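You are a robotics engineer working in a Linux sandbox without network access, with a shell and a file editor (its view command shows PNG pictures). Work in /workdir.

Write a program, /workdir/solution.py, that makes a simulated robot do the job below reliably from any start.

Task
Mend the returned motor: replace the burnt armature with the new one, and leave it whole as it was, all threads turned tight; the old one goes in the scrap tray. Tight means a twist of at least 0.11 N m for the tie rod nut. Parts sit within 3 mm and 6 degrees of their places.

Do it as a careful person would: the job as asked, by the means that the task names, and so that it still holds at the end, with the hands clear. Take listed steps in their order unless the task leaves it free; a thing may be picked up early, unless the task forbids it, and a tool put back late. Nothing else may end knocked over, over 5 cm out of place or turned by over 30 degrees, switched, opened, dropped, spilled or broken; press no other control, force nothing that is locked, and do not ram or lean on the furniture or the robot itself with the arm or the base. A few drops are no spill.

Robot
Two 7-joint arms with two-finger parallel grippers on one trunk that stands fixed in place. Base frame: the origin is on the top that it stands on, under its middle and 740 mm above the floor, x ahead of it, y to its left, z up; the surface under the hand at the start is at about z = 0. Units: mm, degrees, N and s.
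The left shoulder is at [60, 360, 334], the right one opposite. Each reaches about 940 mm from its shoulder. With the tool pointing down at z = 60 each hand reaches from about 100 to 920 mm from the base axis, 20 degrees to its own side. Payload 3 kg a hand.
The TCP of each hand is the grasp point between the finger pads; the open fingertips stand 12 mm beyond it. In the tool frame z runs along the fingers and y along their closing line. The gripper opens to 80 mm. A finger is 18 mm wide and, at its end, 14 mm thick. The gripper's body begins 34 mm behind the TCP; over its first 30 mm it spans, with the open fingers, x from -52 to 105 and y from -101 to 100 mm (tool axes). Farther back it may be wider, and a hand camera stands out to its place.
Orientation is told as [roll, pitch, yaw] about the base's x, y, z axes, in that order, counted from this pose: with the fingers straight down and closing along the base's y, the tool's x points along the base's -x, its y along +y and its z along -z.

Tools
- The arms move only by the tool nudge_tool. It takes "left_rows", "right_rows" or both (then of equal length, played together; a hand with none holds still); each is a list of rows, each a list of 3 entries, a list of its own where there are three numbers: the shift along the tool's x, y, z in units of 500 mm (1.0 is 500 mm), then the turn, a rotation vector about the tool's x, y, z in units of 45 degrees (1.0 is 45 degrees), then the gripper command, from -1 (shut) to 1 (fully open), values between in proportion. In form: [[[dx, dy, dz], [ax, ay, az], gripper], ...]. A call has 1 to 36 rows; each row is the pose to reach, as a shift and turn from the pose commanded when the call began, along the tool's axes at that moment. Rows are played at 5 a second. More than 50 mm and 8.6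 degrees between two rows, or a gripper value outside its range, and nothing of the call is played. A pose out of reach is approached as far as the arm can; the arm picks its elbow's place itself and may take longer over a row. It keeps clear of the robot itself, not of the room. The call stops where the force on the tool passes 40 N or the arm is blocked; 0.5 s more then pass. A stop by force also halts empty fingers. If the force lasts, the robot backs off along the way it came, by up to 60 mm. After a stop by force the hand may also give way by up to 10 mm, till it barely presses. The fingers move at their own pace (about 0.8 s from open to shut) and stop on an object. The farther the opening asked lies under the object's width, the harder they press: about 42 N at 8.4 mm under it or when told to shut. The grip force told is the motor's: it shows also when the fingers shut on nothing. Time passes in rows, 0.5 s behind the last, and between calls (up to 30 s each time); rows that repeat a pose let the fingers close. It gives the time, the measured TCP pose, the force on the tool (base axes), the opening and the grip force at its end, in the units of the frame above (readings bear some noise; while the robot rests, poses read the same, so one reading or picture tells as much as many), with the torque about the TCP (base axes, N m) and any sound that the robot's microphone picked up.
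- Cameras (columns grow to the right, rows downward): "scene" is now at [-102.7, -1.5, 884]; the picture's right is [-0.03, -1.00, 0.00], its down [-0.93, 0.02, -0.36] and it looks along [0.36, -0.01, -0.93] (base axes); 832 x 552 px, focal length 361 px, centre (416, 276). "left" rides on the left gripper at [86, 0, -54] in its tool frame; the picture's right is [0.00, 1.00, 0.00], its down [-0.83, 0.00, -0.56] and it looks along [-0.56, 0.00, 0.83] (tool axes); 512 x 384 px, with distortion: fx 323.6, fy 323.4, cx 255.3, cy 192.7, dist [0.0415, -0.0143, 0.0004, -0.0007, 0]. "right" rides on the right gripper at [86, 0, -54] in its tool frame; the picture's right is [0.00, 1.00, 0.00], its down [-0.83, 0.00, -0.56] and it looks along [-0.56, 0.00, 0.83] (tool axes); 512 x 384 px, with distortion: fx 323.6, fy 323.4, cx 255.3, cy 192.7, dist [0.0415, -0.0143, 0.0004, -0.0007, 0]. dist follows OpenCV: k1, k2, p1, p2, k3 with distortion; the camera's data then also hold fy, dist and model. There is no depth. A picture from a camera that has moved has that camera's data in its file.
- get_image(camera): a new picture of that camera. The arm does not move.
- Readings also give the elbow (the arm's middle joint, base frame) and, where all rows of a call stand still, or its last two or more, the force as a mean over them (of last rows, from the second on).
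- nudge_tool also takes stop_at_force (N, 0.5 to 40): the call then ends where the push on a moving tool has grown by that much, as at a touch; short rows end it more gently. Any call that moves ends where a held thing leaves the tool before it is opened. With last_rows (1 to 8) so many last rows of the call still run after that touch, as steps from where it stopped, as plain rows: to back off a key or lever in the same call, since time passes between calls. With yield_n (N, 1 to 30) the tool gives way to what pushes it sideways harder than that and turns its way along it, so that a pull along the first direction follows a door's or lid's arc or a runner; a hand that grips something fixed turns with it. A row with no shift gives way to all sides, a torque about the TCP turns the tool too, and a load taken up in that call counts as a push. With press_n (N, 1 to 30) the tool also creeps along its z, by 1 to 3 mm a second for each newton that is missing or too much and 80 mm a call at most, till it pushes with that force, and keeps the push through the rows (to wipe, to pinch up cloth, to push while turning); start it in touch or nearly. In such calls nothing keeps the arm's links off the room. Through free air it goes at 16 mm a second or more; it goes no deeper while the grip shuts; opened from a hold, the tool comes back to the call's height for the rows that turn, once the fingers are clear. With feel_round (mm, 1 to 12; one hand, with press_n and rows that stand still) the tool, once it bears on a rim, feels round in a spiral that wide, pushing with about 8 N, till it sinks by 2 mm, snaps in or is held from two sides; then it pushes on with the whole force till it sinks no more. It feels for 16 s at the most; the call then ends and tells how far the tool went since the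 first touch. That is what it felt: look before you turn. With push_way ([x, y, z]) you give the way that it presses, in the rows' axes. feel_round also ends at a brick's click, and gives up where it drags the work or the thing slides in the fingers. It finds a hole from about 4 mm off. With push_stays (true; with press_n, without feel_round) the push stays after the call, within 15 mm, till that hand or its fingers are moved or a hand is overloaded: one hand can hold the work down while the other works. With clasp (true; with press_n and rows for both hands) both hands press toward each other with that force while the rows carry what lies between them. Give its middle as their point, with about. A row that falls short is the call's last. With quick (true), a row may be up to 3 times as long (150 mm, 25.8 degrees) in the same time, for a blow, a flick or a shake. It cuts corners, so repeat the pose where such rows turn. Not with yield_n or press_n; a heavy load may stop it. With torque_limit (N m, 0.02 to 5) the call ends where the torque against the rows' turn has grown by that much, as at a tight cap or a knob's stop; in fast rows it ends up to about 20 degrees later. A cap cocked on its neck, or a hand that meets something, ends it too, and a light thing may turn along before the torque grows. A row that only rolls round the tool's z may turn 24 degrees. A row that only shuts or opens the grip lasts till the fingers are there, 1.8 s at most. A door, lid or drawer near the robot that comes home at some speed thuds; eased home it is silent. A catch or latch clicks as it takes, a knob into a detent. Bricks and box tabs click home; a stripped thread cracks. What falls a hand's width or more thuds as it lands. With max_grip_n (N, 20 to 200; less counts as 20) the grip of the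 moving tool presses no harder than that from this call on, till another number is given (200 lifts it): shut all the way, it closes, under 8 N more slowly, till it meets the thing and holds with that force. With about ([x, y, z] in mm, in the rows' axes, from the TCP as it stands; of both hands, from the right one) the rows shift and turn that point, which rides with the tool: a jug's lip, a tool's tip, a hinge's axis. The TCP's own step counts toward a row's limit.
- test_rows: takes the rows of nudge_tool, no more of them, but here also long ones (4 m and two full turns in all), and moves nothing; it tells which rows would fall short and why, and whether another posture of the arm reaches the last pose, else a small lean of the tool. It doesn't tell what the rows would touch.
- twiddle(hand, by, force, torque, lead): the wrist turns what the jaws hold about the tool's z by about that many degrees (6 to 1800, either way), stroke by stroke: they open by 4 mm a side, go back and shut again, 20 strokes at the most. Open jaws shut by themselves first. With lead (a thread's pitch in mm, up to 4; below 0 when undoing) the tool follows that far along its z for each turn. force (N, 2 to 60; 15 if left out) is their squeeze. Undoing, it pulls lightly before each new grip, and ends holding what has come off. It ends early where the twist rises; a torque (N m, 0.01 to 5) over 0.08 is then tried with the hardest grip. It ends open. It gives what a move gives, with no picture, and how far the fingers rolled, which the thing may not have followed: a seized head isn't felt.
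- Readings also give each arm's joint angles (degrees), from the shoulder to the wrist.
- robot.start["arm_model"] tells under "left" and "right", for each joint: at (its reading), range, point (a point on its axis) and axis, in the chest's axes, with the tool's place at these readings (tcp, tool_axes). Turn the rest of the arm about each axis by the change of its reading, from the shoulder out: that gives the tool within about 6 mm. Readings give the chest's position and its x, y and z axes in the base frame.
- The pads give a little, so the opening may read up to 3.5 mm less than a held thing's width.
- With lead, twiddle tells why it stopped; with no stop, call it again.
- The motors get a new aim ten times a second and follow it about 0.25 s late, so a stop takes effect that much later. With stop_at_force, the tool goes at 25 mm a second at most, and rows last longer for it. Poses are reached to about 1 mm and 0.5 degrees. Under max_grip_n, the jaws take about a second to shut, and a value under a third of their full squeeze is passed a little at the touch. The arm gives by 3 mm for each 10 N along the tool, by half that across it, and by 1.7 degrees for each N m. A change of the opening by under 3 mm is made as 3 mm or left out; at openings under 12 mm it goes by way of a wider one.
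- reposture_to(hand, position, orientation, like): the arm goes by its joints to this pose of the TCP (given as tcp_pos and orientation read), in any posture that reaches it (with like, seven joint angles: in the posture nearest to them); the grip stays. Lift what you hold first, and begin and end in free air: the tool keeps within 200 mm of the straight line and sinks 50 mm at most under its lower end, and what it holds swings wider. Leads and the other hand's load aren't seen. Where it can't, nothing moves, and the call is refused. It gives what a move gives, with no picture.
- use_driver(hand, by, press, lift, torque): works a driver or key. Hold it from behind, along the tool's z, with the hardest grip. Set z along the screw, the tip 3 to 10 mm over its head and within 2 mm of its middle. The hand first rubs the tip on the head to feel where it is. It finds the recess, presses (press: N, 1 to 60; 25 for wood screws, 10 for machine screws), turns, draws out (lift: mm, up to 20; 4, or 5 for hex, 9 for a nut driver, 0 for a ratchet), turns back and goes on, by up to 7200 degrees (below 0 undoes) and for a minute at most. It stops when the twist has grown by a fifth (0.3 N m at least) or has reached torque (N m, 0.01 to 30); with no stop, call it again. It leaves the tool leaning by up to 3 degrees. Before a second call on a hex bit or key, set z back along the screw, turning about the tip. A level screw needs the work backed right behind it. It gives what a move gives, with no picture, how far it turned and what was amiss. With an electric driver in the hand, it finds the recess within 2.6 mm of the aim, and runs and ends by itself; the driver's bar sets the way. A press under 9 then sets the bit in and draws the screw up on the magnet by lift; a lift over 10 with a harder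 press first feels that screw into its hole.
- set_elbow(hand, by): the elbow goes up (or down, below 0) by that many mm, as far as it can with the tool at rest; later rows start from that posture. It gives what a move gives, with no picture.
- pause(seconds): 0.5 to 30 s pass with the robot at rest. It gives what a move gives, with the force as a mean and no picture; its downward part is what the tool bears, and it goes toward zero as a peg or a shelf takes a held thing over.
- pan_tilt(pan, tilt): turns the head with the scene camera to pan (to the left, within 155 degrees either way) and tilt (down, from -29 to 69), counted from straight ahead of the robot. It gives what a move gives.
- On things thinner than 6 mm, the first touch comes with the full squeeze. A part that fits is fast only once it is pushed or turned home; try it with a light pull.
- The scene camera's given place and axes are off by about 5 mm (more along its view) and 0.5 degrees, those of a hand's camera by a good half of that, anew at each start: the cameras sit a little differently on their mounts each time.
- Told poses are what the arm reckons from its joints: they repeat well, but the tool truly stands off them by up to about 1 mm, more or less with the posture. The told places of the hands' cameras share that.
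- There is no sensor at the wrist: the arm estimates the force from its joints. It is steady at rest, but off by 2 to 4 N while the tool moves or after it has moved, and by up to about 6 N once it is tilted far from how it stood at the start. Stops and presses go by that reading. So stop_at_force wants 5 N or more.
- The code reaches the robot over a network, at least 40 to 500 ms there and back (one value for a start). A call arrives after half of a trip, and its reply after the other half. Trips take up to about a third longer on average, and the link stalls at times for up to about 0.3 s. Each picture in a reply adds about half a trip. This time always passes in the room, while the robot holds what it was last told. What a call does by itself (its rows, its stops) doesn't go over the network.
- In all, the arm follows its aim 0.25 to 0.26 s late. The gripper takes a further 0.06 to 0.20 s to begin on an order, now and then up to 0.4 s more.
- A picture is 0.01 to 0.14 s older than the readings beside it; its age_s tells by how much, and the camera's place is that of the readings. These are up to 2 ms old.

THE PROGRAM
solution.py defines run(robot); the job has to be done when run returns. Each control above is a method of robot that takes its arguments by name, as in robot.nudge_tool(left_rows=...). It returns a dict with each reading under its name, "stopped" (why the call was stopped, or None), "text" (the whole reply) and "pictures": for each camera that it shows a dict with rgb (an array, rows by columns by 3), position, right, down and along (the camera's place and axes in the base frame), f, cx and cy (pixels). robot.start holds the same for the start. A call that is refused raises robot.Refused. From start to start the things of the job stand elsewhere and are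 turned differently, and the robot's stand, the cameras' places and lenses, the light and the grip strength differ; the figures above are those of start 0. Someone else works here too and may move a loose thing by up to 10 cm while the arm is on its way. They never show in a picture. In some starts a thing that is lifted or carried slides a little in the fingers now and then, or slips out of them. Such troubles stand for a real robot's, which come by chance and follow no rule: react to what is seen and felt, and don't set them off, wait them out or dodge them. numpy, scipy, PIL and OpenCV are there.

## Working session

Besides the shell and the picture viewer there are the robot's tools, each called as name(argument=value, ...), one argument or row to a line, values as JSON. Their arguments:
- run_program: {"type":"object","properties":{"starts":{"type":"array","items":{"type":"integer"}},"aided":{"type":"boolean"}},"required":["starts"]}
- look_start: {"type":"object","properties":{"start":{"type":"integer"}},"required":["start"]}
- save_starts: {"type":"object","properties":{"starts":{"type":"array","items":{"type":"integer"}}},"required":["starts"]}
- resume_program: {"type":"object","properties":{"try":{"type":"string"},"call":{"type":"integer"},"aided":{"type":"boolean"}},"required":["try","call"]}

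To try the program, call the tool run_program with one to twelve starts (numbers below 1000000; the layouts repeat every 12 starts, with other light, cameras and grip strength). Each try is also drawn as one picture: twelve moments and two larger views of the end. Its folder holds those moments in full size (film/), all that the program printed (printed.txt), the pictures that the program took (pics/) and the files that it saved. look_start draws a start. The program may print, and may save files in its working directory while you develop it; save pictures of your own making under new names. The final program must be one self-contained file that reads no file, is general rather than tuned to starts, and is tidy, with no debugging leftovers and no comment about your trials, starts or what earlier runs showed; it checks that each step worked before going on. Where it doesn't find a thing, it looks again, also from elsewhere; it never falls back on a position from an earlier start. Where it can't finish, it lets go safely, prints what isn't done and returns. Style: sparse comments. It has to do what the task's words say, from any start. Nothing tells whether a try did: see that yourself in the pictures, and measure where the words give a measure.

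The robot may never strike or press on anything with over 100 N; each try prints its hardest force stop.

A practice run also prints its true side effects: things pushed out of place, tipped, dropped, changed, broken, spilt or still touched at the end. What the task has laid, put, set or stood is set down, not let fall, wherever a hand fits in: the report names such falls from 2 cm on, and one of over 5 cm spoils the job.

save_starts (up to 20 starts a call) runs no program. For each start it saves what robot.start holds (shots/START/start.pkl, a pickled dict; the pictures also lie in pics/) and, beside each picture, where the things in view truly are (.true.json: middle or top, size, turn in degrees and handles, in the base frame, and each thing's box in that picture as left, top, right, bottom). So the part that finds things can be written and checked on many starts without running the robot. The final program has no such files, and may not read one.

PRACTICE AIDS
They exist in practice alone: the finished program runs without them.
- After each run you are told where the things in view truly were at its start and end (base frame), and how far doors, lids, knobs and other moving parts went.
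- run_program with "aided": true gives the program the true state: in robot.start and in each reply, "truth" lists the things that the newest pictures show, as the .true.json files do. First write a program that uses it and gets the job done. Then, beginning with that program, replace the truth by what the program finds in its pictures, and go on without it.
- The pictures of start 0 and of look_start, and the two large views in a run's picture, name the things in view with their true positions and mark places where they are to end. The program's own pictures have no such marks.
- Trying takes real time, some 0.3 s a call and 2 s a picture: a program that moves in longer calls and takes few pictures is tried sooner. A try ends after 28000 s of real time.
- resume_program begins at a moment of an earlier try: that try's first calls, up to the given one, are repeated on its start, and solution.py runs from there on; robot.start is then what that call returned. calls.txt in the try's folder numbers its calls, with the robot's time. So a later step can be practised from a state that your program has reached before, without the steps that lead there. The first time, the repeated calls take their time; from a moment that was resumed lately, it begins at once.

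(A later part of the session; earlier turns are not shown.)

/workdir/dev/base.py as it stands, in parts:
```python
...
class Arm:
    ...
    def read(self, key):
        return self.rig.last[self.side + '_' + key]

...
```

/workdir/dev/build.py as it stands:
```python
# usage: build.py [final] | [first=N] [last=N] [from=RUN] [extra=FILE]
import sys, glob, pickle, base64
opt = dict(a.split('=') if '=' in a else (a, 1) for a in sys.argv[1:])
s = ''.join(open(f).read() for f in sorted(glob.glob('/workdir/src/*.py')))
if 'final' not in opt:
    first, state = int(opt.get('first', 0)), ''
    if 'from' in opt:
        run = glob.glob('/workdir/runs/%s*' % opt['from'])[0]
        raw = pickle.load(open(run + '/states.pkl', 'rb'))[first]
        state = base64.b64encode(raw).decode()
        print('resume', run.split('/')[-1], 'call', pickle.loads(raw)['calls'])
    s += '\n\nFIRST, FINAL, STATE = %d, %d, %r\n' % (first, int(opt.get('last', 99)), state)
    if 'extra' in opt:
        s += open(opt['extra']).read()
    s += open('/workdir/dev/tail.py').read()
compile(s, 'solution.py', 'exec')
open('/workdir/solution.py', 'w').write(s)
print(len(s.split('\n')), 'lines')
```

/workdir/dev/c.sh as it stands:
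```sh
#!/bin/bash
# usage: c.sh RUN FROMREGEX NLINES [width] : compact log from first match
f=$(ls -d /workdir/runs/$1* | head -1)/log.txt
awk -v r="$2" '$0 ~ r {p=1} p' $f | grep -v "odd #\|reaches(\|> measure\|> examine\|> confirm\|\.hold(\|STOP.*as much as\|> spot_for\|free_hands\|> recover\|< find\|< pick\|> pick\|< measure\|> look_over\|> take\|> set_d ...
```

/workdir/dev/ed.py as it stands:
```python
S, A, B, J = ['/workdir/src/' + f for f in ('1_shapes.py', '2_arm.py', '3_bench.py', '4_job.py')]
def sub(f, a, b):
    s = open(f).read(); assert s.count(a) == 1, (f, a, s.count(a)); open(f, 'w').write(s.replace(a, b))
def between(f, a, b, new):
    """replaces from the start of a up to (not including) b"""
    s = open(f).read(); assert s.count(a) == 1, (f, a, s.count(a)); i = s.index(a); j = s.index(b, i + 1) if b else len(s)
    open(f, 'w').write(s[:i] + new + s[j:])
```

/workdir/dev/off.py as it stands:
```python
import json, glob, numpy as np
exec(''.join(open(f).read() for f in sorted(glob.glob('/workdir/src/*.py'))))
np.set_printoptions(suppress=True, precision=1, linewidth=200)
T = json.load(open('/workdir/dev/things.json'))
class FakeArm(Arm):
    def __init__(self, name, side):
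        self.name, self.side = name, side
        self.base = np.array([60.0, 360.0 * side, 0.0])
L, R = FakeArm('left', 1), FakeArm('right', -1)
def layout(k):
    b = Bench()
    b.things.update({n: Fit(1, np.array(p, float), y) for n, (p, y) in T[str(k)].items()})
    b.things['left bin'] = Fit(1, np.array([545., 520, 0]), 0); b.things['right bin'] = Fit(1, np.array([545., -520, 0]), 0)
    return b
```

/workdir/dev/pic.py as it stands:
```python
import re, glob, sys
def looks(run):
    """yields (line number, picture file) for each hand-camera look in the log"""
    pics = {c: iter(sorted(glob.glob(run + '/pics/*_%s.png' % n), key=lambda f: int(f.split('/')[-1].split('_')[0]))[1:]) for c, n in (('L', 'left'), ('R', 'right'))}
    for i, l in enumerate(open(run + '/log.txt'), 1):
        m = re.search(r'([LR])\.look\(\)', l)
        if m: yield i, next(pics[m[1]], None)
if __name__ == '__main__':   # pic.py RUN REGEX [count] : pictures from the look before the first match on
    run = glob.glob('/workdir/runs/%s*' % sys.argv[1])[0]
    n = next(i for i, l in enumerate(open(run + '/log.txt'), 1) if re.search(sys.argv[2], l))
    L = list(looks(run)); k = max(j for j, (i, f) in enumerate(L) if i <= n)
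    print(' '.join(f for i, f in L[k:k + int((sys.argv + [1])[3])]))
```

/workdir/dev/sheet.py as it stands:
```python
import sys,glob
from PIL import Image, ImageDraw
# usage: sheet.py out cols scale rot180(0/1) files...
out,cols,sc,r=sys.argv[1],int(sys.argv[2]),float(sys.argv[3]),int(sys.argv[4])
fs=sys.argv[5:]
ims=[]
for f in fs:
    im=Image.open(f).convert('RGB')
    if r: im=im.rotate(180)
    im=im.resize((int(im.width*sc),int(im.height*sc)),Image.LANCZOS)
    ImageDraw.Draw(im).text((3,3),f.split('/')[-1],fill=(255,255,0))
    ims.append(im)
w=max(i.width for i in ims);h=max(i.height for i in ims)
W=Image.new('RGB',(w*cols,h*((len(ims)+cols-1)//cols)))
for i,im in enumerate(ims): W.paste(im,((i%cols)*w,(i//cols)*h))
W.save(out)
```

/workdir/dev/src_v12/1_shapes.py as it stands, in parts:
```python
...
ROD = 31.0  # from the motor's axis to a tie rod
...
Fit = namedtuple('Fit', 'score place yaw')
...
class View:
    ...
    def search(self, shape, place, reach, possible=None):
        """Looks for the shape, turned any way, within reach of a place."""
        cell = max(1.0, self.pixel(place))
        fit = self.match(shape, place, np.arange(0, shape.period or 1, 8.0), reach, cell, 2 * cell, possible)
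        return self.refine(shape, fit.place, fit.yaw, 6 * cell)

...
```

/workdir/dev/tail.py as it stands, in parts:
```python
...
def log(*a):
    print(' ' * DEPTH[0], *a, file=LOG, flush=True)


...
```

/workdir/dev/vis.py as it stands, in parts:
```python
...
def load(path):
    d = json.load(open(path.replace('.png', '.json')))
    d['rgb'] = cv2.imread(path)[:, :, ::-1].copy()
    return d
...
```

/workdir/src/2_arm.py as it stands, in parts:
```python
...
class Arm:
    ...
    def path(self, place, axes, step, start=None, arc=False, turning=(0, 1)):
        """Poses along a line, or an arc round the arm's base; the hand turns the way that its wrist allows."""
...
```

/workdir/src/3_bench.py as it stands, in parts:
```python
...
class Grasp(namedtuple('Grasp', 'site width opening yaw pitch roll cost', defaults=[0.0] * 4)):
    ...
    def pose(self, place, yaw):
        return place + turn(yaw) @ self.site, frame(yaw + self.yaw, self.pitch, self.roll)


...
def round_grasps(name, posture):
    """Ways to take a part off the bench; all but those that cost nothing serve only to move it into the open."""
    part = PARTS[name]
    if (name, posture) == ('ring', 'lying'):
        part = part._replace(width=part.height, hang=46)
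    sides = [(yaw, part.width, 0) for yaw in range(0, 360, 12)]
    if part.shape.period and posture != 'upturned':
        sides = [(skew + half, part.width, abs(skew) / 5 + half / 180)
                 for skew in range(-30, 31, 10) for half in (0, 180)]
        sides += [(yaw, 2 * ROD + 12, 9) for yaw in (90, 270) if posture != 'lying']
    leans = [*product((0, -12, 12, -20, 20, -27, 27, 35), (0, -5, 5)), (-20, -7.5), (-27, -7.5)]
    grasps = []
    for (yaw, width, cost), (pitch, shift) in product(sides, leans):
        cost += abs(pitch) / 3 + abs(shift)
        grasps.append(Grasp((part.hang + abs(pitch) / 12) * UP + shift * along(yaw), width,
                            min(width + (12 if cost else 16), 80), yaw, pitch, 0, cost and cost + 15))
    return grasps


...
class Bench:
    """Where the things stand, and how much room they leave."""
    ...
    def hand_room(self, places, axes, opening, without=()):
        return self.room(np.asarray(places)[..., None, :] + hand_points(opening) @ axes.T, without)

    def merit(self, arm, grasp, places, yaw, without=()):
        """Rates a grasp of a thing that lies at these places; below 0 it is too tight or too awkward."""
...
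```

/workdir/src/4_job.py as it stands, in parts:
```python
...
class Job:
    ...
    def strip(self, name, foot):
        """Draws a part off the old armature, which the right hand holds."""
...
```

```bash
cd /workdir && python - <<'EOF'
import pickle,sys
exec(open('dev/off.py').read())
st=pickle.loads(pickle.load(open('runs/073_start236/states.pkl','rb'))[14])
b=Bench({k:Fit(*v) for k,v in st['things'].items()})
for k,v in b.things.items(): print(k, v.place, round(v.yaw))
b.things['shield']=Fit(.5,np.array([182.2,160.2,0]),140.9)
fit=b.things['shield']
gs=round_grasps('shield','unclear')
rooms=np.array([b.hand_room(*g.pose(*fit[1:]),g.opening,['shield']) for g in gs])
print(rooms.max(), (rooms>-2).sum(), gs[rooms.argmax()])
for n in b.things:
    if n!='shield':
        g=gs[rooms.argmax()]; print(n, b.hand_room(*g.pose(*fit[1:]),g.opening,[m for m in b.things if m!=n]))
EOF
python dev/pic.py 073_start236 "#610 t1256" 1; ls runs/073_start236/pics | sort -n | grep png | awk -F_ '$1>640 && $1<720' | tr '\n' ' '
```

```text
motor [ 211.3 -150.     0. ] -90
tray [257.1 182.    0. ] 113
leaflet [ 376.7 -294.1    0. ] 11
left bin [541.9 364.3   0. ] 0
right bin [ 536.9 -670.3    0. ] 0
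stand [ 267.9 -357.     0. ] 90
first nut [ 304. -234.    0.] 0
second nut [184.  78.   0.] 240
shield [196.  -6.   0.] 300
old armature [253.2 181.5   0. ] 112
-8.764111 0 Grasp(site=array([ 4.3,  2.5, 23.7]), width=45, opening=57, yaw=210, pitch=20, roll=0, cost=33.66666666666667)
motor 51.096313
tray -8.764111
leaflet 51.096313
left bin 51.096313
right bin 51.096313
stand 51.096313
first nut 51.096313
second nut 26.021467
old armature -4.5450974
/workdir/runs/073_start236/pics/665_right.png
648_scene.png 653_left.png 656_left.png 661_scene.png 665_right.png 668_right.png 671_right.png 672_right.png 685_scene.png 690_left.png 693_left.png 700_scene.png 704_right.png 707_right.png 710_right.png 711_right.png 
```

```bash
cd /workdir && python dev/sheet.py /tmp/s.png 3 0.85 0 runs/073_start236/pics/{665,668,671}_right.png
```

```text
(no output)
```

View /tmp/s.png

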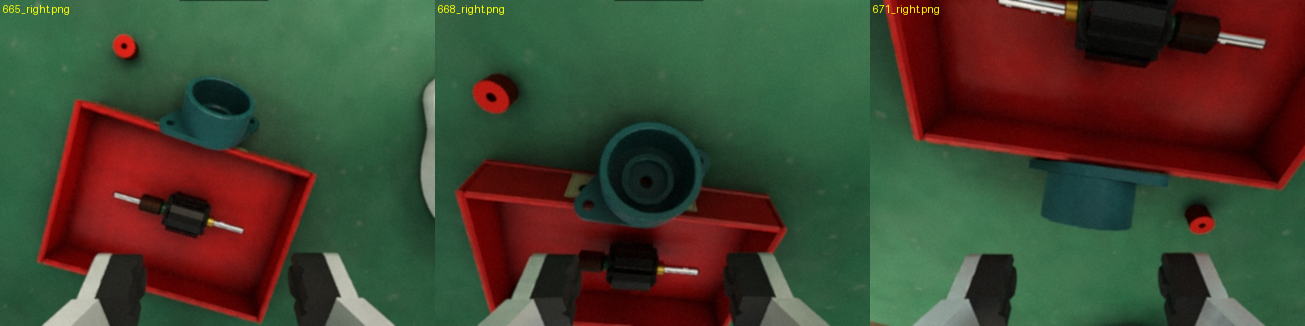

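```bash
cd /workdir && python - <<'EOF'
import sys
sys.path.insert(0,'dev')
from ed import *
sub(B, """        sides += [(yaw, 2 * ROD + 12, 9) for yaw in (90, 270) if posture != 'lying']
""", """        sides += [(yaw, 2 * ROD + 12, 9) for yaw in (90, 270) if posture != 'lying']
        sides += [(yaw, part.width, 15) for yaw in range(0, 360, 12) if posture == 'unclear']
""")
EOF
python - <<'EOF'
import pickle,sys
exec(open('/workdir/dev/off.py').read())
st=pickle.loads(pickle.load(open('/workdir/runs/073_start236/states.pkl','rb'))[14])
b=Bench({k:Fit(*v) for k,v in st['things'].items()})
b.things['shield']=Fit(.5,np.array([182.2,160.2,0]),140.9)
fit=b.things['shield']
gs=round_grasps('shield','unclear')
gs=[g for g in gs if b.hand_room(*g.pose(*fit[1:]),g.opening,['shield'])>-2]
gs.sort(key=lambda g:-b.merit(R,g,fit.place,fit.yaw,['shield']))
print(len(gs))
for g in gs[:4]: print(g, g.pose(*fit[1:])[0], b.hand_room(*g.pose(*fit[1:]),g.opening,['shield']))
EOF
python - <<'EOF'
import glob,re
NAMES={'armature':'new armature','old armature':'burnt armature','ring':'brush ring','spacer':'brass spacer','bearing':'rear bearing','shield':'end shield'}
for f in sorted(glob.glob('/workdir/runs/0[4-7]*/log.txt')):
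    L=open(f).read().split('\n')
    drop=-99
    seen=-99
    for i,l in enumerate(L):
        if '#### DROP' in l: drop=i
        m=re.search(r'the ([a-z ]+) slipped out of the (left|right) hand',l)
        if m and i-drop>25 and i-seen>12:
            seen=i
            n=m.group(1)
            if 'armature' not in n: continue
            head=l.strip()[:46]
            st=[x for x in L[max(0,i-6):i+1] if '#### SLIP' in x]
            p=re.search(r' p\[([^]]*)\]',l)
            t=next((re.search(r'truth '+NAMES[n]+r' (\[[^]]*\]).*tilt (\S+)',x) for x in L[i:i+400] if 'truth '+NAMES[n] in x),None)
            rg=next((re.search(r'\[([^]]*)\]',x).group(1) for x in L[i:i+30] if '> regain' in x or '> find' in x and '[' in x),'')
            print(f.split('/')[-2], n[:3], m.group(2)[0], re.sub(' +',' ',head), '|', re.sub(' +',' ',st[-1].strip()[10:90]) if st else re.sub(' +',' ',p.group(1)) if p else '', '->', t and t.groups())
        elif m: seen=i
EOF
```

```text
56
Grasp(site=array([ 0.,  0., 22.]), width=45, opening=57, yaw=60, pitch=0, roll=0, cost=30.0) [182.2 160.2  22. ] 6.2527084
Grasp(site=array([ 0.,  0., 22.]), width=45, opening=57, yaw=240, pitch=0, roll=0, cost=30.0) [182.2 160.2  22. ] 6.2527084
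Grasp(site=array([ 2.5,  4.3, 22. ]), width=45, opening=57, yaw=60, pitch=0, roll=0, cost=35.0) [177.5 158.4  22. ] 11.250496
Grasp(site=array([ 2.5,  4.3, 22. ]), width=45, opening=57, yaw=240, pitch=0, roll=0, cost=35.0) [177.5 158.4  22. ] 11.250496
043_start149 arm l !! lower_onto(armature) the armature slipped o |  -> ('[300.0, -32.0, 15.0]', '90')
043_start151 arm l !! set_down(L Fit(8.84 [ 328. -294. 0.] 210 |  -> ('[356.0, -228.0, 15.0]', '90')
043_start151 arm l !! take(L armature Grasp([ 0. 0. 17.5] [ 30 |  -> ('[363.0, -227.0, 15.0]', '90')
043_start151 arm r !! take(R armature Grasp([-0.85 0. 16.81] [ |  -> ('[323.0, -282.0, 15.0]', '90')
047_start179 arm r !! take(R armature Grasp([-0.85 0. 16.81] [ |  -> ('[344.0, -119.0, 15.0]', '90')
069_start209 old l !! hand_over_old() the old armature slipped ou |  -> None
069_start209 arm r !! take(R armature Grasp([-0.85 0. 16.81] [ |  -> None
069_start210 old r !! look_into_tray(R) the old armature slipped  |  -> ('[395.0, -203.0, 15.0]', '90')
069_start214 arm l !! set_down(L Fit(12.77 [352. 66. 0.] 150.0 |  -> ('[199.0, 70.0, 19.0]', '90')
070_start204 old r !! view_tray(R) the old armature slipped out o |  -> ('[380.0, -321.0, 15.0]', '90')
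070_start204 arm r !! present() the armature slipped out of the r |  -> ('[353.0, -460.0, -725.0]', '90')
070_start206 arm l !! park(L) the armature slipped out of the lef |  -> ('[223.0, 421.0, 15.0]', '90')
070_start209 arm l !! park(L) the armature slipped out of the lef |  -> ('[330.0, -325.0, 15.0]', '90')
070_start209 arm l !! set_down(L Fit(14.08 [304. -30. 0.] 180.0 |  -> ('[226.0, -11.0, 15.0]', '90')
070_start214 arm l !! take(L armature Grasp([31. 0. 22.98] [ |  -> ('[110.0, -176.0, 15.0]', '90')
073_start235 arm l !! set_down(L Fit(8.24 [ 148. -114. 0.] 180 |  -> ('[123.0, -123.0, 15.0]', '90')
073_start235 arm r !! R.reposture([ 400. -460. 380.] -90) the ar |  399.5 -459.7 382.  -> ('[260.0, -1190.0, 15.0]', '90')
```

```bash
cd /workdir && dev/c.sh 073_start228 "STEP 9" 40 170 | grep -v "edge_out\|search(\|locate(\|truth" | head -30
```

```text
 ==== STEP 9 scrap the old armature after call 291 t 717.6
 > scrap_old()
 > lay_in_tray(R)
 > view_tray(R)
 L.reposture([10. 920. 400.]) | #296 t733 p[9.3 919.7 399.7] ypr[50.2 0. 0.1] gap 59.9/0 j[-86 -8 0 -45]
 R.look() -> | #302 t756 p[309.8 299.9 251. ] ypr[-179.9 10.1 -0.1] gap 29.3/32 j[46 31 -30 -92]
 < view_tray -> 
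 best_grasp(R [30] tray) -> Grasp([0. 0. 23.] [30. 46. 360. 14. 0. 0.]) 
 STOP #306 nudge_tool stopped in row 9 (left hand): the arm was blocked (arm near the other arm); the commanded pose is now the measured one
 R.reposture([400. -460. 380.]) | #311 t778 p[400.1 -460.6 379.5] ypr[28.6 -0.2 -0.1] gap 29.3/32 j[-17 0 0 -45]
 !! lay_in_tray(R) the right hand finds no way to its aim 
 !! scrap_old() the right hand finds no way to its aim 
 ==== STEP 9 scrap the old armature after call 321 t 778.4
 > scrap_old()
 > lay_in_tray(R)
 > view_tray(R)
 R.look() -> | #325 t796 p[309.9 294.1 251.9] ypr[139.8 9.8 0. ] gap 29.3/32 j[43 38 -33 -52]
 < view_tray -> 
 best_grasp(R [30] tray) -> Grasp([0. 0. 23.] [30. 46. 360. 14. 0. 0.]) 
 R.look() -> | #330 t801 p[304. 301.5 153.5] ypr[117.3 14. 0. ] gap 29.3/32 j[35 60 -59 -20]
 R.feel([303.9 301. 21. ]) -> False | #333 t808 p[303.8 301. 22.4] ypr[116.8 14.1 0. ] gap 29.3/32 j[38 55 -66 -18]
 R.release(46) | #334 t809 p[304. 300.8 21.1] ypr[116.8 14.1 0. ] gap 46.2/0 j[38 55 -66 -18]
 > is_scrapped(R)
 > view_tray(R)
 R.reposture([400. -460. 380.]) | #342 t836 p[400.1 -459.4 379.8] ypr[28.7 0. -0.1] gap 46.2/0 j[-17 0 0 -45]
```

```bash
cd /workdir && cp -r src dev/src_v13 && python dev/build.py final && cp solution.py dev/final_v13.py && awk 'length>120' solution.py | wc -l && diff dev/final_v12.py solution.py
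```

```text
1752 lines
0
434c434,435
<             if 'out of reach' in reply['text']:
---
>             short = 'out of reach' in reply['text']
>             if short:
436c437
<             self.track(*batch[-1], free)
---
>             self.track(*batch[-1], free or short and np.linalg.norm(self.place - batch[-1][0]) > 8)
618a620
>         sides += [(yaw, part.width, 15) for yaw in range(0, 360, 12) if posture == 'unclear']
822,823c824,825
<         """Takes a hand sideways out from under the other arm's shoulder, where it cannot rise."""
<         if arm.aim[2] > 250 or apart(arm.aim, arm.base * [1, -1, 1]) > 250:
---
>         """Takes a hand sideways out of a place where it cannot rise, such as under the other arm's shoulder."""
>         if arm.aim[2] > 250:
837c839,840
<         self.edge_out(arm)
---
>         if apart(arm.aim, arm.base * [1, -1, 1]) < 250:
>             self.edge_out(arm)
```

run_program(
  starts=[240,241,242,243,244,245,246,247,248,249,250,251],
  aided=false,
)

```text
start 240: the program ran to its end; ended at 1280 s after 711 calls; force stops 0; side effects: bin was pushed out of place; picture: runs/074_start240/film.png
truly, at the start (base frame, mm): motor housing middle [210.0, 0.0, 76.0], turned -90.0 degrees; new armature middle [131.0, -195.0, 15.0], turned -110.0 degrees; brush ring middle [210.0, 0.0, 82.0], turned -90.0 degrees; end shield middle [210.0, 0.0, 101.0], turned -90.0 degrees; tie rod nut middle [210.0, 31.0, 122.0], turned -90.0 degrees; tie rod nut middle [210.0, -31.0, 122.0], turned -90.0 degrees; scrap tray top [304.0, 300.0, 4.0], turned -63.0 degrees; returned motor leaflet middle [400.0, -90.0, 133.0], turned -89.0 degrees; parts bin middle [545.0, 520.0, 35.0], turned -90.0 degrees; scrap tray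 middle [304.0, 300.0, 15.0], turned -63.0 degrees
truly, at the end (base frame, mm): motor housing middle [210.0, -1.0, 76.0], turned -90.0 degrees; new armature middle [184.0, -157.0, 15.0], turned -1.0 degrees; brush ring middle [467.0, 289.0, 6.0], turned -3.0 degrees; rear bearing middle [148.0, -100.0, 4.0], turned -91.0 degrees; end shield middle [353.0, 462.0, 14.0], turned 0.0 degrees; tie rod nut middle [208.0, 114.0, 7.0], turned -161.0 degrees; tie rod nut middle [268.0, 138.0, 7.0], turned -96.0 degrees; burnt armature middle [596.0, -471.0, 15.0], turned 167.0 degrees; scrap tray top [304.0, 300.0, 4.0], turned -63.0 degrees
Trouble in "lay the new armature ready": the armature slipped out of the left hand
Trouble in "scrap the old armature": the old armature slipped out of the right hand
Trouble in "scrap the old armature": the old armature is lost
Trouble in "scrap the old armature": the left hand closed to 0 mm on a thing of 30 mm
Trouble in "scrap the old armature": the right hand has no room at the old armature
Trouble in "scrap the old armature": the left hand closed to 0 mm on a thing of 30 mm
Trouble in "scrap the old armature": the right hand has no room at the old armature
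Trouble in "scrap the old armature": the left hand closed to 0 mm on a thing of 12 mm
Trouble in "scrap the old armature": the right hand has no room at the old armature
Trouble in "scrap the old armature": the left hand closed to 0 mm on a thing of 30 mm
Trouble in "scrap the old armature": the right hand has no room at the old armature
Not done: scrap the old armature, fit the armature, fit the ring, fit the spacer, fit the bearing, fit the shield, fit the first nut, fit the second nut, tighten the nuts, check the motor

start 241: the program ran to its end; ended at 1974 s after 933 calls; force stops 0; side effects: none; picture: runs/074_start241/film.png
truly, at the start (base frame, mm): motor housing middle [210.0, -150.0, 76.0], turned -90.0 degrees; new armature middle [317.0, -256.0, 15.0], turned 134.0 degrees; brush ring middle [210.0, -150.0, 82.0], turned -90.0 degrees; end shield middle [210.0, -150.0, 101.0], turned -90.0 degrees; tie rod nut middle [210.0, -119.0, 122.0], turned -90.0 degrees; tie rod nut middle [210.0, -181.0, 122.0], turned -90.0 degrees; scrap tray top [251.0, 192.0, 4.0], turned -104.0 degrees; returned motor leaflet middle [504.0, -189.0, 133.0], turned -86.0 degrees
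truly, at the end (base frame, mm): motor housing middle [210.0, -150.0, 76.0], turned -90.0 degrees; new armature middle [210.0, -150.0, 64.0], turned -165.0 degrees; brush ring middle [209.0, -149.0, 82.0], turned -90.0 degrees; end shield middle [209.0, -149.0, 101.0], turned -89.0 degrees; tie rod nut middle [209.0, -119.0, 122.0], turned -129.0 degrees; tie rod nut middle [210.0, -181.0, 122.0], turned -70.0 degrees; burnt armature middle [256.0, 190.0, 19.0], turned -14.0 degrees; scrap tray top [251.0, 192.0, 4.0], turned -104.0 degrees
Trouble in "take off the shield": the shield slipped out of the left hand
Trouble in "take off the ring": the ring slipped out of the left hand
Trouble in "fit the armature": the armature slipped out of the right hand
Trouble in "fit the shield": the hand met something beside the shield
Trouble in "fit the shield": the hand met something beside the shield
The motor is mended and the burnt armature is in the scrap tray.

start 242: the program ran to its end; ended at 1514 s after 726 calls; force stops 0; side effects: none; picture: runs/074_start242/film.png
truly, at the start (base frame, mm): motor housing middle [210.0, -150.0, 76.0], turned -90.0 degrees; new armature middle [332.0, -263.0, 15.0], turned 130.0 degrees; brush ring middle [210.0, -150.0, 82.0], turned -90.0 degrees; end shield middle [210.0, -150.0, 101.0], turned -90.0 degrees; tie rod nut middle [210.0, -119.0, 122.0], turned -90.0 degrees; tie rod nut middle [210.0, -181.0, 122.0], turned -90.0 degrees; scrap tray top [204.0, 197.0, 4.0], turned -124.0 degrees; returned motor leaflet middle [501.0, -91.0, 133.0], turned -91.0 degrees; parts bin middle [545.0, -670.0, 35.0], turned -90.0 degrees
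truly, at the end (base frame, mm): motor housing middle [210.0, -150.0, 76.0], turned -90.0 degrees; new armature middle [211.0, -149.0, 64.0], turned 19.0 degrees; brush ring middle [210.0, -149.0, 82.0], turned -91.0 degrees; end shield middle [210.0, -149.0, 101.0], turned -91.0 degrees; tie rod nut middle [210.0, -119.0, 122.0], turned -86.0 degrees; tie rod nut middle [210.0, -181.0, 122.0], turned -14.0 degrees; burnt armature middle [199.0, 201.0, 19.0], turned 146.0 degrees; scrap tray top [204.0, 197.0, 4.0], turned -124.0 degrees
The motor is mended and the burnt armature is in the scrap tray.

start 243: the program ran to its end; ended at 1547 s after 751 calls; force stops 0; side effects: none; picture: runs/074_start243/film.png
truly, at the start (base frame, mm): motor housing middle [210.0, -150.0, 76.0], turned -90.0 degrees; new armature middle [324.0, -341.0, 15.0], turned -110.0 degrees; brush ring middle [210.0, -150.0, 82.0], turned -90.0 degrees; end shield middle [210.0, -150.0, 101.0], turned -90.0 degrees; tie rod nut middle [210.0, -119.0, 122.0], turned -90.0 degrees; tie rod nut middle [210.0, -181.0, 122.0], turned -90.0 degrees; scrap tray top [216.0, 120.0, 4.0], turned -80.0 degrees; returned motor leaflet middle [493.0, -195.0, 133.0], turned -88.0 degrees; parts bin middle [545.0, -670.0, 35.0], turned -90.0 degrees
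truly, at the end (base frame, mm): motor housing middle [210.0, -150.0, 76.0], turned -90.0 degrees; new armature middle [210.0, -151.0, 64.0], turned -118.0 degrees; brush ring middle [211.0, -150.0, 82.0], turned -90.0 degrees; end shield middle [211.0, -150.0, 101.0], turned -89.0 degrees; tie rod nut middle [210.0, -119.0, 122.0], turned -128.0 degrees; tie rod nut middle [210.0, -181.0, 122.0], turned -99.0 degrees; burnt armature middle [207.0, 117.0, 19.0], turned -169.0 degrees; scrap tray top [216.0, 120.0, 4.0], turned -80.0 degrees
Trouble in "fit the first nut": the first nut seems to have moved
The motor is mended and the burnt armature is in the scrap tray.

start 244: the program ran to its end; ended at 1904 s after 764 calls; force stops 0; side effects: none; picture: runs/074_start244/film.png
truly, at the start (base frame, mm): motor housing middle [210.0, -150.0, 76.0], turned -90.0 degrees; new armature middle [95.0, -142.0, 15.0], turned -74.0 degrees; brush ring middle [210.0, -150.0, 82.0], turned -90.0 degrees; end shield middle [210.0, -150.0, 101.0], turned -90.0 degrees; tie rod nut middle [210.0, -119.0, 122.0], turned -90.0 degrees; tie rod nut middle [210.0, -181.0, 122.0], turned -90.0 degrees; scrap tray top [246.0, 179.0, 4.0], turned -76.0 degrees; returned motor leaflet middle [461.0, -218.0, 133.0], turned -74.0 degrees; parts bin middle [545.0, -670.0, 35.0], turned -90.0 degrees
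truly, at the end (base frame, mm): motor housing middle [210.0, -150.0, 76.0], turned -91.0 degrees; new armature middle [209.0, -150.0, 64.0], turned -168.0 degrees; brush ring middle [210.0, -150.0, 82.0], turned -90.0 degrees; end shield middle [210.0, -150.0, 101.0], turned -91.0 degrees; tie rod nut middle [210.0, -119.0, 122.0], turned -103.0 degrees; tie rod nut middle [209.0, -181.0, 122.0], turned -48.0 degrees; burnt armature middle [244.0, 185.0, 19.0], turned 14.0 degrees; scrap tray top [246.0, 179.0, 4.0], turned -76.0 degrees
The motor is mended and the burnt armature is in the scrap tray.

start 245: the program ran to its end; ended at 1763 s after 758 calls; force stops 0; side effects: none; picture: runs/074_start245/film.png
truly, at the start (base frame, mm): motor housing middle [210.0, -150.0, 76.0], turned -90.0 degrees; new armature middle [340.0, -311.0, 15.0], turned 48.0 degrees; brush ring middle [210.0, -150.0, 82.0], turned -90.0 degrees; end shield middle [210.0, -150.0, 101.0], turned -90.0 degrees; tie rod nut middle [210.0, -119.0, 122.0], turned -90.0 degrees; tie rod nut middle [210.0, -181.0, 122.0], turned -90.0 degrees; scrap tray top [158.0, 88.0, 4.0], turned -89.0 degrees; returned motor leaflet middle [510.0, -77.0, 133.0], turned -93.0 degrees; parts bin middle [545.0, -670.0, 35.0], turned -90.0 degrees
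truly, at the end (base frame, mm): motor housing middle [210.0, -150.0, 76.0], turned -91.0 degrees; new armature middle [210.0, -151.0, 64.0], turned 169.0 degrees; brush ring middle [210.0, -150.0, 82.0], turned -91.0 degrees; end shield middle [211.0, -151.0, 101.0], turned -91.0 degrees; tie rod nut middle [211.0, -119.0, 122.0], turned -73.0 degrees; tie rod nut middle [209.0, -181.0, 122.0], turned -65.0 degrees; burnt armature middle [160.0, 86.0, 19.0], turned -88.0 degrees; scrap tray top [158.0, 88.0, 4.0], turned -89.0 degrees
Trouble in "lay the new armature ready": the armature seems to have moved
Trouble in "take out the old armature": the right hand closed to 43 mm on a thing of 30 mm
The motor is mended and the burnt armature is in the scrap tray.

start 246: the program ran to its end; ended at 1901 s after 1012 calls; force stops 0; side effects: rm armature on the floor; picture: runs/074_start246/film.png
truly, at the start (base frame, mm): motor housing middle [210.0, -150.0, 76.0], turned -90.0 degrees; new armature middle [275.0, -271.0, 15.0], turned 137.0 degrees; brush ring middle [210.0, -150.0, 82.0], turned -90.0 degrees; end shield middle [210.0, -150.0, 101.0], turned -90.0 degrees; tie rod nut middle [210.0, -119.0, 122.0], turned -90.0 degrees; tie rod nut middle [210.0, -181.0, 122.0], turned -90.0 degrees; scrap tray top [181.0, 173.0, 4.0], turned -105.0 degrees; returned motor leaflet middle [491.0, -31.0, 133.0], turned -86.0 degrees; parts bin middle [545.0, -670.0, 35.0], turned -90.0 degrees
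truly, at the end (base frame, mm): motor housing middle [210.0, -150.0, 76.0], turned -89.0 degrees; brush ring middle [365.0, -330.0, 6.0], turned 0.0 degrees; brass spacer middle [268.0, 53.0, 4.0], turned -90.0 degrees; rear bearing middle [351.0, -127.0, 4.0], turned 0.0 degrees; end shield middle [341.0, -222.0, 14.0], turned 0.0 degrees; tie rod nut middle [304.0, -126.0, 7.0], turned 114.0 degrees; tie rod nut middle [196.0, -29.0, 7.0], turned -137.0 degrees; burnt armature middle [173.0, 154.0, 19.0], turned 164.0 degrees; scrap tray top [181.0, 173.0, 4.0], turned -105.0 degrees
Trouble in "take off the shield": the shield slipped out of the left hand
Trouble in "fit the armature": the armature slipped out of the right hand
Trouble in "fit the armature": the armature is not on the motor
Trouble in "fit the armature": the armature is not on the motor
Trouble in "fit the armature": the armature is not on the motor
Trouble in "fit the armature": the armature is not on the motor
Trouble in "fit the armature": the armature is not on the motor
Trouble in "fit the armature": the armature is not on the motor
Trouble in "fit the armature": the armature is not on the motor
Trouble in "fit the armature": the armature is not on the motor
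Trouble in "fit the armature": the armature is not on the motor
Not done: fit the armature, fit the ring, fit the spacer, fit the bearing, fit the shield, fit the first nut, fit the second nut, tighten the nuts, check the motor

start 247: the program ran to its end; ended at 1833 s after 910 calls; force stops 1, the hardest at 40 N; side effects: none; picture: runs/074_start247/film.png
truly, at the start (base frame, mm): motor housing middle [210.0, 50.0, 76.0], turned -90.0 degrees; new armature middle [236.0, -38.0, 15.0], turned -162.0 degrees; brush ring middle [210.0, 50.0, 82.0], turned -90.0 degrees; end shield middle [210.0, 50.0, 101.0], turned -90.0 degrees; tie rod nut middle [210.0, 81.0, 122.0], turned -90.0 degrees; tie rod nut middle [210.0, 19.0, 122.0], turned -90.0 degrees; scrap tray top [321.0, 361.0, 4.0], turned -87.0 degrees; returned motor leaflet middle [457.0, -4.0, 133.0], turned -78.0 degrees; parts bin middle [545.0, 570.0, 35.0], turned -90.0 degrees; scrap tray middle [321.0, 361.0, 15.0], turned -87.0 degrees
truly, at the end (base frame, mm): motor housing middle [210.0, 50.0, 76.0], turned -90.0 degrees; new armature middle [210.0, 49.0, 64.0], turned -168.0 degrees; brush ring middle [210.0, 49.0, 82.0], turned 90.0 degrees; end shield middle [210.0, 49.0, 101.0], turned -90.0 degrees; tie rod nut middle [210.0, 81.0, 122.0], turned -105.0 degrees; tie rod nut middle [210.0, 19.0, 122.0], turned -61.0 degrees; burnt armature middle [323.0, 361.0, 19.0], turned -37.0 degrees; scrap tray top [321.0, 361.0, 4.0], turned -87.0 degrees
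Trouble in "lay the new armature ready": the armature slipped out of the left hand
Trouble in "take off the shield": the shield slipped out of the left hand
Trouble in "fit the armature": the armature seems to have moved
The motor is mended and the burnt armature is in the scrap tray.

start 248: the program ran to its end; ended at 1608 s after 746 calls; force stops 0; side effects: none; picture: runs/074_start248/film.png
truly, at the start (base frame, mm): motor housing middle [210.0, -150.0, 76.0], turned -90.0 degrees; new armature middle [276.0, -41.0, 15.0], turned -62.0 degrees; brush ring middle [210.0, -150.0, 82.0], turned -90.0 degrees; end shield middle [210.0, -150.0, 101.0], turned -90.0 degrees; tie rod nut middle [210.0, -119.0, 122.0], turned -90.0 degrees; tie rod nut middle [210.0, -181.0, 122.0], turned -90.0 degrees; scrap tray top [254.0, 181.0, 4.0], turned -68.0 degrees; returned motor leaflet middle [471.0, -270.0, 133.0], turned -78.0 degrees; parts bin middle [545.0, -670.0, 35.0], turned -90.0 degrees; parts bin middle [545.0, 370.0, 35.0], turned -90.0 degrees
truly, at the end (base frame, mm): motor housing middle [210.0, -150.0, 76.0], turned -91.0 degrees; new armature middle [210.0, -150.0, 64.0], turned 166.0 degrees; brush ring middle [210.0, -149.0, 82.0], turned -91.0 degrees; end shield middle [210.0, -150.0, 101.0], turned -92.0 degrees; tie rod nut middle [211.0, -119.0, 122.0], turned -34.0 degrees; tie rod nut middle [209.0, -181.0, 122.0], turned -80.0 degrees; burnt armature middle [256.0, 182.0, 19.0], turned 21.0 degrees; scrap tray top [254.0, 181.0, 4.0], turned -68.0 degrees
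The motor is mended and the burnt armature is in the scrap tray.

start 249: the program ran to its end; ended at 1622 s after 805 calls; force stops 0; side effects: none; picture: runs/074_start249/film.png
truly, at the start (base frame, mm): motor housing middle [210.0, -150.0, 76.0], turned -90.0 degrees; new armature middle [244.0, -267.0, 15.0], turned -96.0 degrees; brush ring middle [210.0, -150.0, 82.0], turned -90.0 degrees; end shield middle [210.0, -150.0, 101.0], turned -90.0 degrees; tie rod nut middle [210.0, -119.0, 122.0], turned -90.0 degrees; tie rod nut middle [210.0, -181.0, 122.0], turned -90.0 degrees; scrap tray top [177.0, 139.0, 4.0], turned -106.0 degrees; returned motor leaflet middle [472.0, -79.0, 133.0], turned -81.0 degrees
truly, at the end (base frame, mm): motor housing middle [210.0, -150.0, 76.0], turned -89.0 degrees; new armature middle [210.0, -149.0, 64.0], turned -169.0 degrees; brush ring middle [209.0, -149.0, 82.0], turned -90.0 degrees; end shield middle [209.0, -149.0, 101.0], turned -89.0 degrees; tie rod nut middle [209.0, -119.0, 122.0], turned -96.0 degrees; tie rod nut middle [210.0, -181.0, 122.0], turned -70.0 degrees; burnt armature middle [177.0, 136.0, 19.0], turned 164.0 degrees; scrap tray top [177.0, 139.0, 4.0], turned -106.0 degrees
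The motor is mended and the burnt armature is in the scrap tray.

start 250: the program ran to its end; ended at 1609 s after 769 calls; force stops 0; side effects: none; picture: runs/074_start250/film.png
truly, at the start (base frame, mm): motor housing middle [210.0, -150.0, 76.0], turned -90.0 degrees; new armature middle [99.0, -171.0, 15.0], turned 165.0 degrees; brush ring middle [210.0, -150.0, 82.0], turned -90.0 degrees; end shield middle [210.0, -150.0, 101.0], turned -90.0 degrees; tie rod nut middle [210.0, -119.0, 122.0], turned -90.0 degrees; tie rod nut middle [210.0, -181.0, 122.0], turned -90.0 degrees; scrap tray top [203.0, 109.0, 4.0], turned -98.0 degrees; returned motor leaflet middle [447.0, -253.0, 133.0], turned -96.0 degrees; parts bin middle [545.0, -670.0, 35.0], turned -90.0 degrees; scrap tray middle [203.0, 109.0, 15.0], turned -98.0 degrees
truly, at the end (base frame, mm): motor housing middle [209.0, -151.0, 76.0], turned -90.0 degrees; new armature middle [209.0, -151.0, 64.0], turned 4.0 degrees; brush ring middle [209.0, -151.0, 82.0], turned -90.0 degrees; end shield middle [209.0, -151.0, 101.0], turned -90.0 degrees; tie rod nut middle [209.0, -120.0, 122.0], turned -149.0 degrees; tie rod nut middle [209.0, -182.0, 122.0], turned -51.0 degrees; burnt armature middle [205.0, 94.0, 19.0], turned -9.0 degrees; scrap tray top [203.0, 109.0, 4.0], turned -98.0 degrees
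The motor is mended and the burnt armature is in the scrap tray.

start 251: the program ran to its end; ended at 1487 s after 728 calls; force stops 1, the hardest at 40 N; side effects: none; picture: runs/074_start251/film.png
truly, at the start (base frame, mm): motor housing middle [210.0, -50.0, 76.0], turned -90.0 degrees; new armature middle [299.0, -141.0, 15.0], turned 100.0 degrees; brush ring middle [210.0, -50.0, 82.0], turned -90.0 degrees; end shield middle [210.0, -50.0, 101.0], turned -90.0 degrees; tie rod nut middle [210.0, -19.0, 122.0], turned -90.0 degrees; tie rod nut middle [210.0, -81.0, 122.0], turned -90.0 degrees; scrap tray top [135.0, 157.0, 4.0], turned -77.0 degrees; returned motor leaflet middle [522.0, 32.0, 133.0], turned -89.0 degrees; parts bin middle [545.0, 470.0, 35.0], turned -90.0 degrees; parts bin middle [545.0, -570.0, 35.0], turned -90.0 degrees
truly, at the end (base frame, mm): motor housing middle [210.0, -50.0, 76.0], turned -91.0 degrees; new armature middle [210.0, -49.0, 64.0], turned 23.0 degrees; brush ring middle [210.0, -49.0, 82.0], turned -92.0 degrees; end shield middle [210.0, -49.0, 101.0], turned -91.0 degrees; tie rod nut middle [211.0, -19.0, 122.0], turned -70.0 degrees; tie rod nut middle [210.0, -81.0, 122.0], turned -73.0 degrees; burnt armature middle [139.0, 142.0, 19.0], turned -30.0 degrees; scrap tray top [135.0, 157.0, 4.0], turned -77.0 degrees
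The motor is mended and the burnt armature is in the scrap tray.
```

```bash
cd /workdir; for r in 070_start204 069_start210; do dev/c.sh $r "STEP 9" 14 200 | grep -v "edge_out\|search(\|locate("; echo; done; grep -n get_image runs/074_start240/calls.txt | sed -n '8,16p' | cut -d: -f2; ls runs/074_start240/pics | grep png | sort -n | sed -n '10,22p' | tr '\n' ' '
```

```text
 ==== STEP 9 scrap the old armature after call 388 t 848.3
 > scrap_old()
 > lay_in_tray(R)
 > view_tray(R)
 L.reposture([10. 920. 400.]) | #391 t856 p[10. 920.1 399.7] ypr[50.1 0.2 -0.1] gap 59.8/0 j[-84 -10 0 -45]
 !! view_tray(R) the old armature slipped out of the right hand 
 !! lay_in_tray(R) the old armature slipped out of the right hand 
 !! scrap_old() the old armature slipped out of the right hand 
 > regain(old armature [430.1 -328.9 0. ])
 > find(old armature False)

 ==== STEP 9 scrap the old armature after call 393 t 909.6
 > scrap_old()
 > lay_in_tray(R)
 > look_into_tray(R)
 L.reposture([10. 920. 400.]) | #397 t924 p[9.8 920.4 400.3] ypr[49.8 -0.1 -0.1] gap 60.5/0 j[-85 -9 0 -45]
 > stand_back(L)
 !! look_into_tray(R) the old armature slipped out of the right hand 
 !! lay_in_tray(R) the old armature slipped out of the right hand 
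 !! scrap_old() the old armature slipped out of the right hand 
 > find(old armature False)

43 59.4 s get_image
47 60.8 s get_image
51 62.2 s get_image
57 66.2 s get_image
72 97.2 s get_image
75 103.7 s get_image
331 663.8 s get_image
334 667.4 s get_image
337 670.9 s get_image
046_left.png 050_left.png 055_left.png 059_left.png 066_left.png 085_left.png 089_left.png 377_right.png 380_right.png 383_right.png 386_right.png 391_scene.png 393_scene.png 
```

View /workdir/runs/074_start240/film.png

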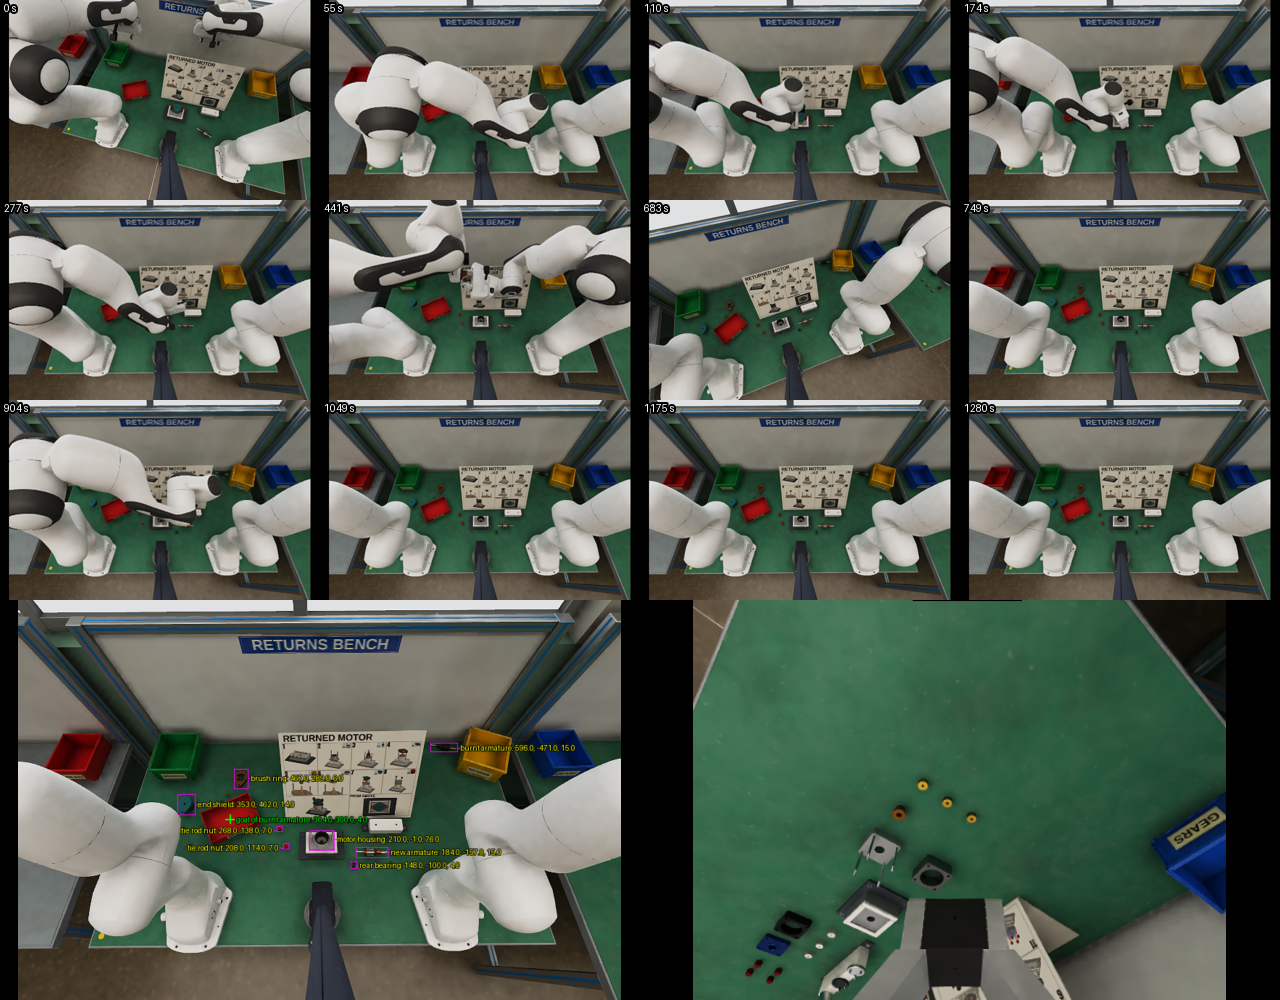

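```bash
cd /workdir && for r in 070_start204 069_start210; do grep -n -B3 -A12 "the old armature slipped out of the right" runs/$r/log.txt | grep -v "edge_out\|search(" | head -13 | cut -c1-230; echo; done; python - <<'EOF'
import json
for f in ['074_start240/pics/377_right','074_start240/pics/380_right','071_start216/pics/353_right']:
    d=json.load(open('/workdir/runs/'+f+'.json')); p,a=d['position'],d['along']
    print(f,p,a)
EOF
sed -n '318,332p' runs/074_start240/calls.txt | tr '\n' ';'
```

```text
496-    L.reposture([ 10. 920. 400.]) -> None | #391 t856 p[ 10.  920.1 399.7] ypr[50.1  0.2 -0.1] e[0. 0. 0.] F[0.8 0.5 0.3] T-0.09 gap 59.8/0 j[-84 -10   0 -45]
498:    !! view_tray(R) the old armature slipped out of the right hand 
499:   !! lay_in_tray(R) the old armature slipped out of the right hand 
500:  !! scrap_old() the old armature slipped out of the right hand 
501- > recover()
502-  > free_hands()
505-  > regain(old armature [ 430.1 -328.9    0. ])
506-   > find(old armature <generator object Job.sightings at 0x7f251fe54890> False)
507-    > view_of([ 430.1 -328.9    0. ])
509-     R.look() ->  | #398 t874 p[ 440.1 -273.2  315.8] ypr[79.9 24.9 -0.1] e[ 0.06 -0.1   0.1 ] F[0.2 0.1 0.9] T0.09 gap 0.0/26 j[ 17   4 -20 -49]
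510-           truth brush ring [472.0, 290.0, 6.0] yaw 60.0 tilt 0
511-           truth rear bearing [200.0, -123.0, 4.0] yaw -60.0 tilt 0
512-           truth burnt armature [380.0, -321.0, 15.0] yaw -47.0 tilt 90

500-    L.reposture([ 10. 920. 400.]) -> None | #397 t924 p[  9.8 920.4 400.3] ypr[49.8 -0.1 -0.1] e[0. 0. 0.] F[ 1.7 -0.4  2.2] T0.00 gap 60.5/0 j[-85  -9   0 -45]
501-    > stand_back(L)
503:    !! look_into_tray(R) the old armature slipped out of the right hand 
504:   !! lay_in_tray(R) the old armature slipped out of the right hand 
505:  !! scrap_old() the old armature slipped out of the right hand 
506- > recover()
507-  > free_hands()
510-  > find(old armature <generator object Job.sightings at 0x7f88c9544890> False)
511-   > view_of([ 430.  -413.8    0. ])
512-    > stand_back(L)
514-    R.look() ->  | #404 t941 p[ 439.3 -357.8  245.4] ypr[80.1 24.9 -0.2] e[-0.29  0.2  -0.07] F[ 0.2 -1.   0.8] T0.06 gap 0.0/33 j[  4   4 -26 -54]
515-          truth brush ring [357.0, -331.0, 6.0] yaw 146.0 tilt 0
516-          truth end shield [335.0, -221.0, 14.0] yaw 4.0 tilt 0

074_start240/pics/377_right [430.8, -342.4, 400.9] [0.0281, 0.1567, -0.9873]
074_start240/pics/380_right [327.7, -343.6, 387.8] [0.4107, -0.0037, -0.9117]
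071_start216/pics/353_right [430.9, -333.7, 400.7] [0.0276, 0.157, -0.9872]
318 634.3 s nudge_tool;319 637.6 s nudge_tool;320 638.6 s nudge_tool;321 640.2 s nudge_tool;322 640.4 s test_rows;323 643.7 s nudge_tool;324 647.1 s reposture_to;325 652.5 s nudge_tool;326 656.1 s nudge_tool;327 656.5 s test_rows;328 659.5 s nudge_tool;329 659.7 s test_rows;330 663.7 s nudge_tool;331 663.8 s get_image;332 664.3 s test_rows;
```

```bash
cd /workdir && cmp solution.py runs/074_start251/solution.py && echo same-as-run; grep -n -i "debug\|trial\|start [0-9]\|pickle\|open(\|truth" solution.py; for s in 241 242 243 244 245 247 248 249 250 251; do ls runs/074_start$s/film/11_*.png; done > /tmp/l.txt; python dev/sheet.py /tmp/s.png 4 0.5 0 $(cat /tmp/l.txt)
```

```text
same-as-run
```

View /tmp/s.png

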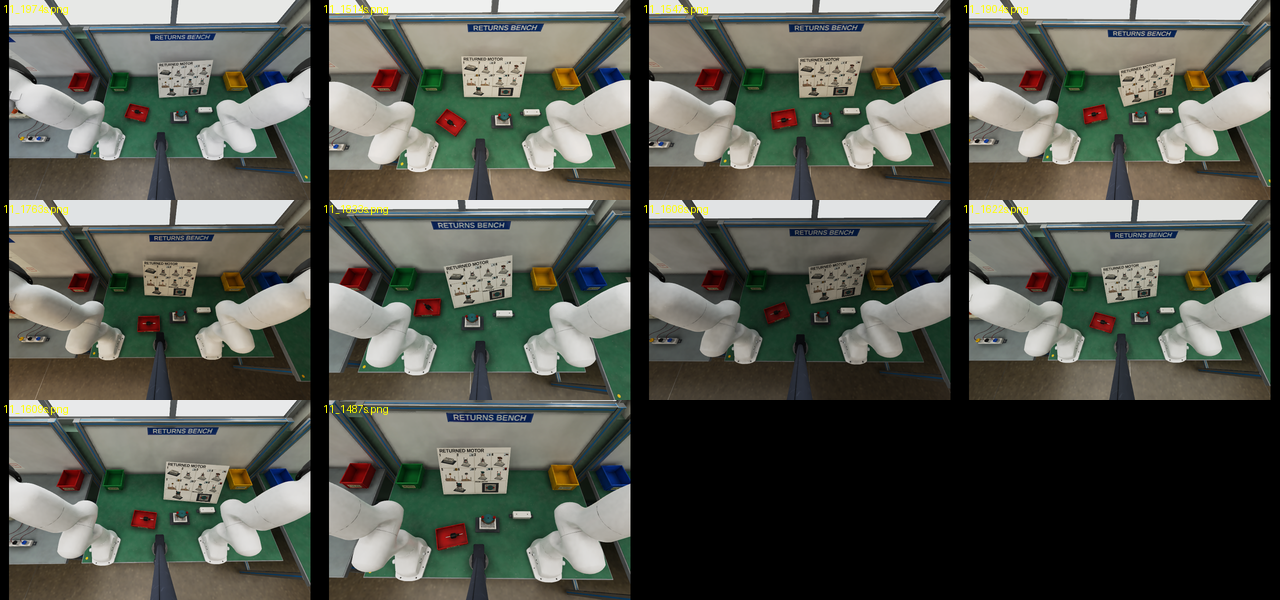

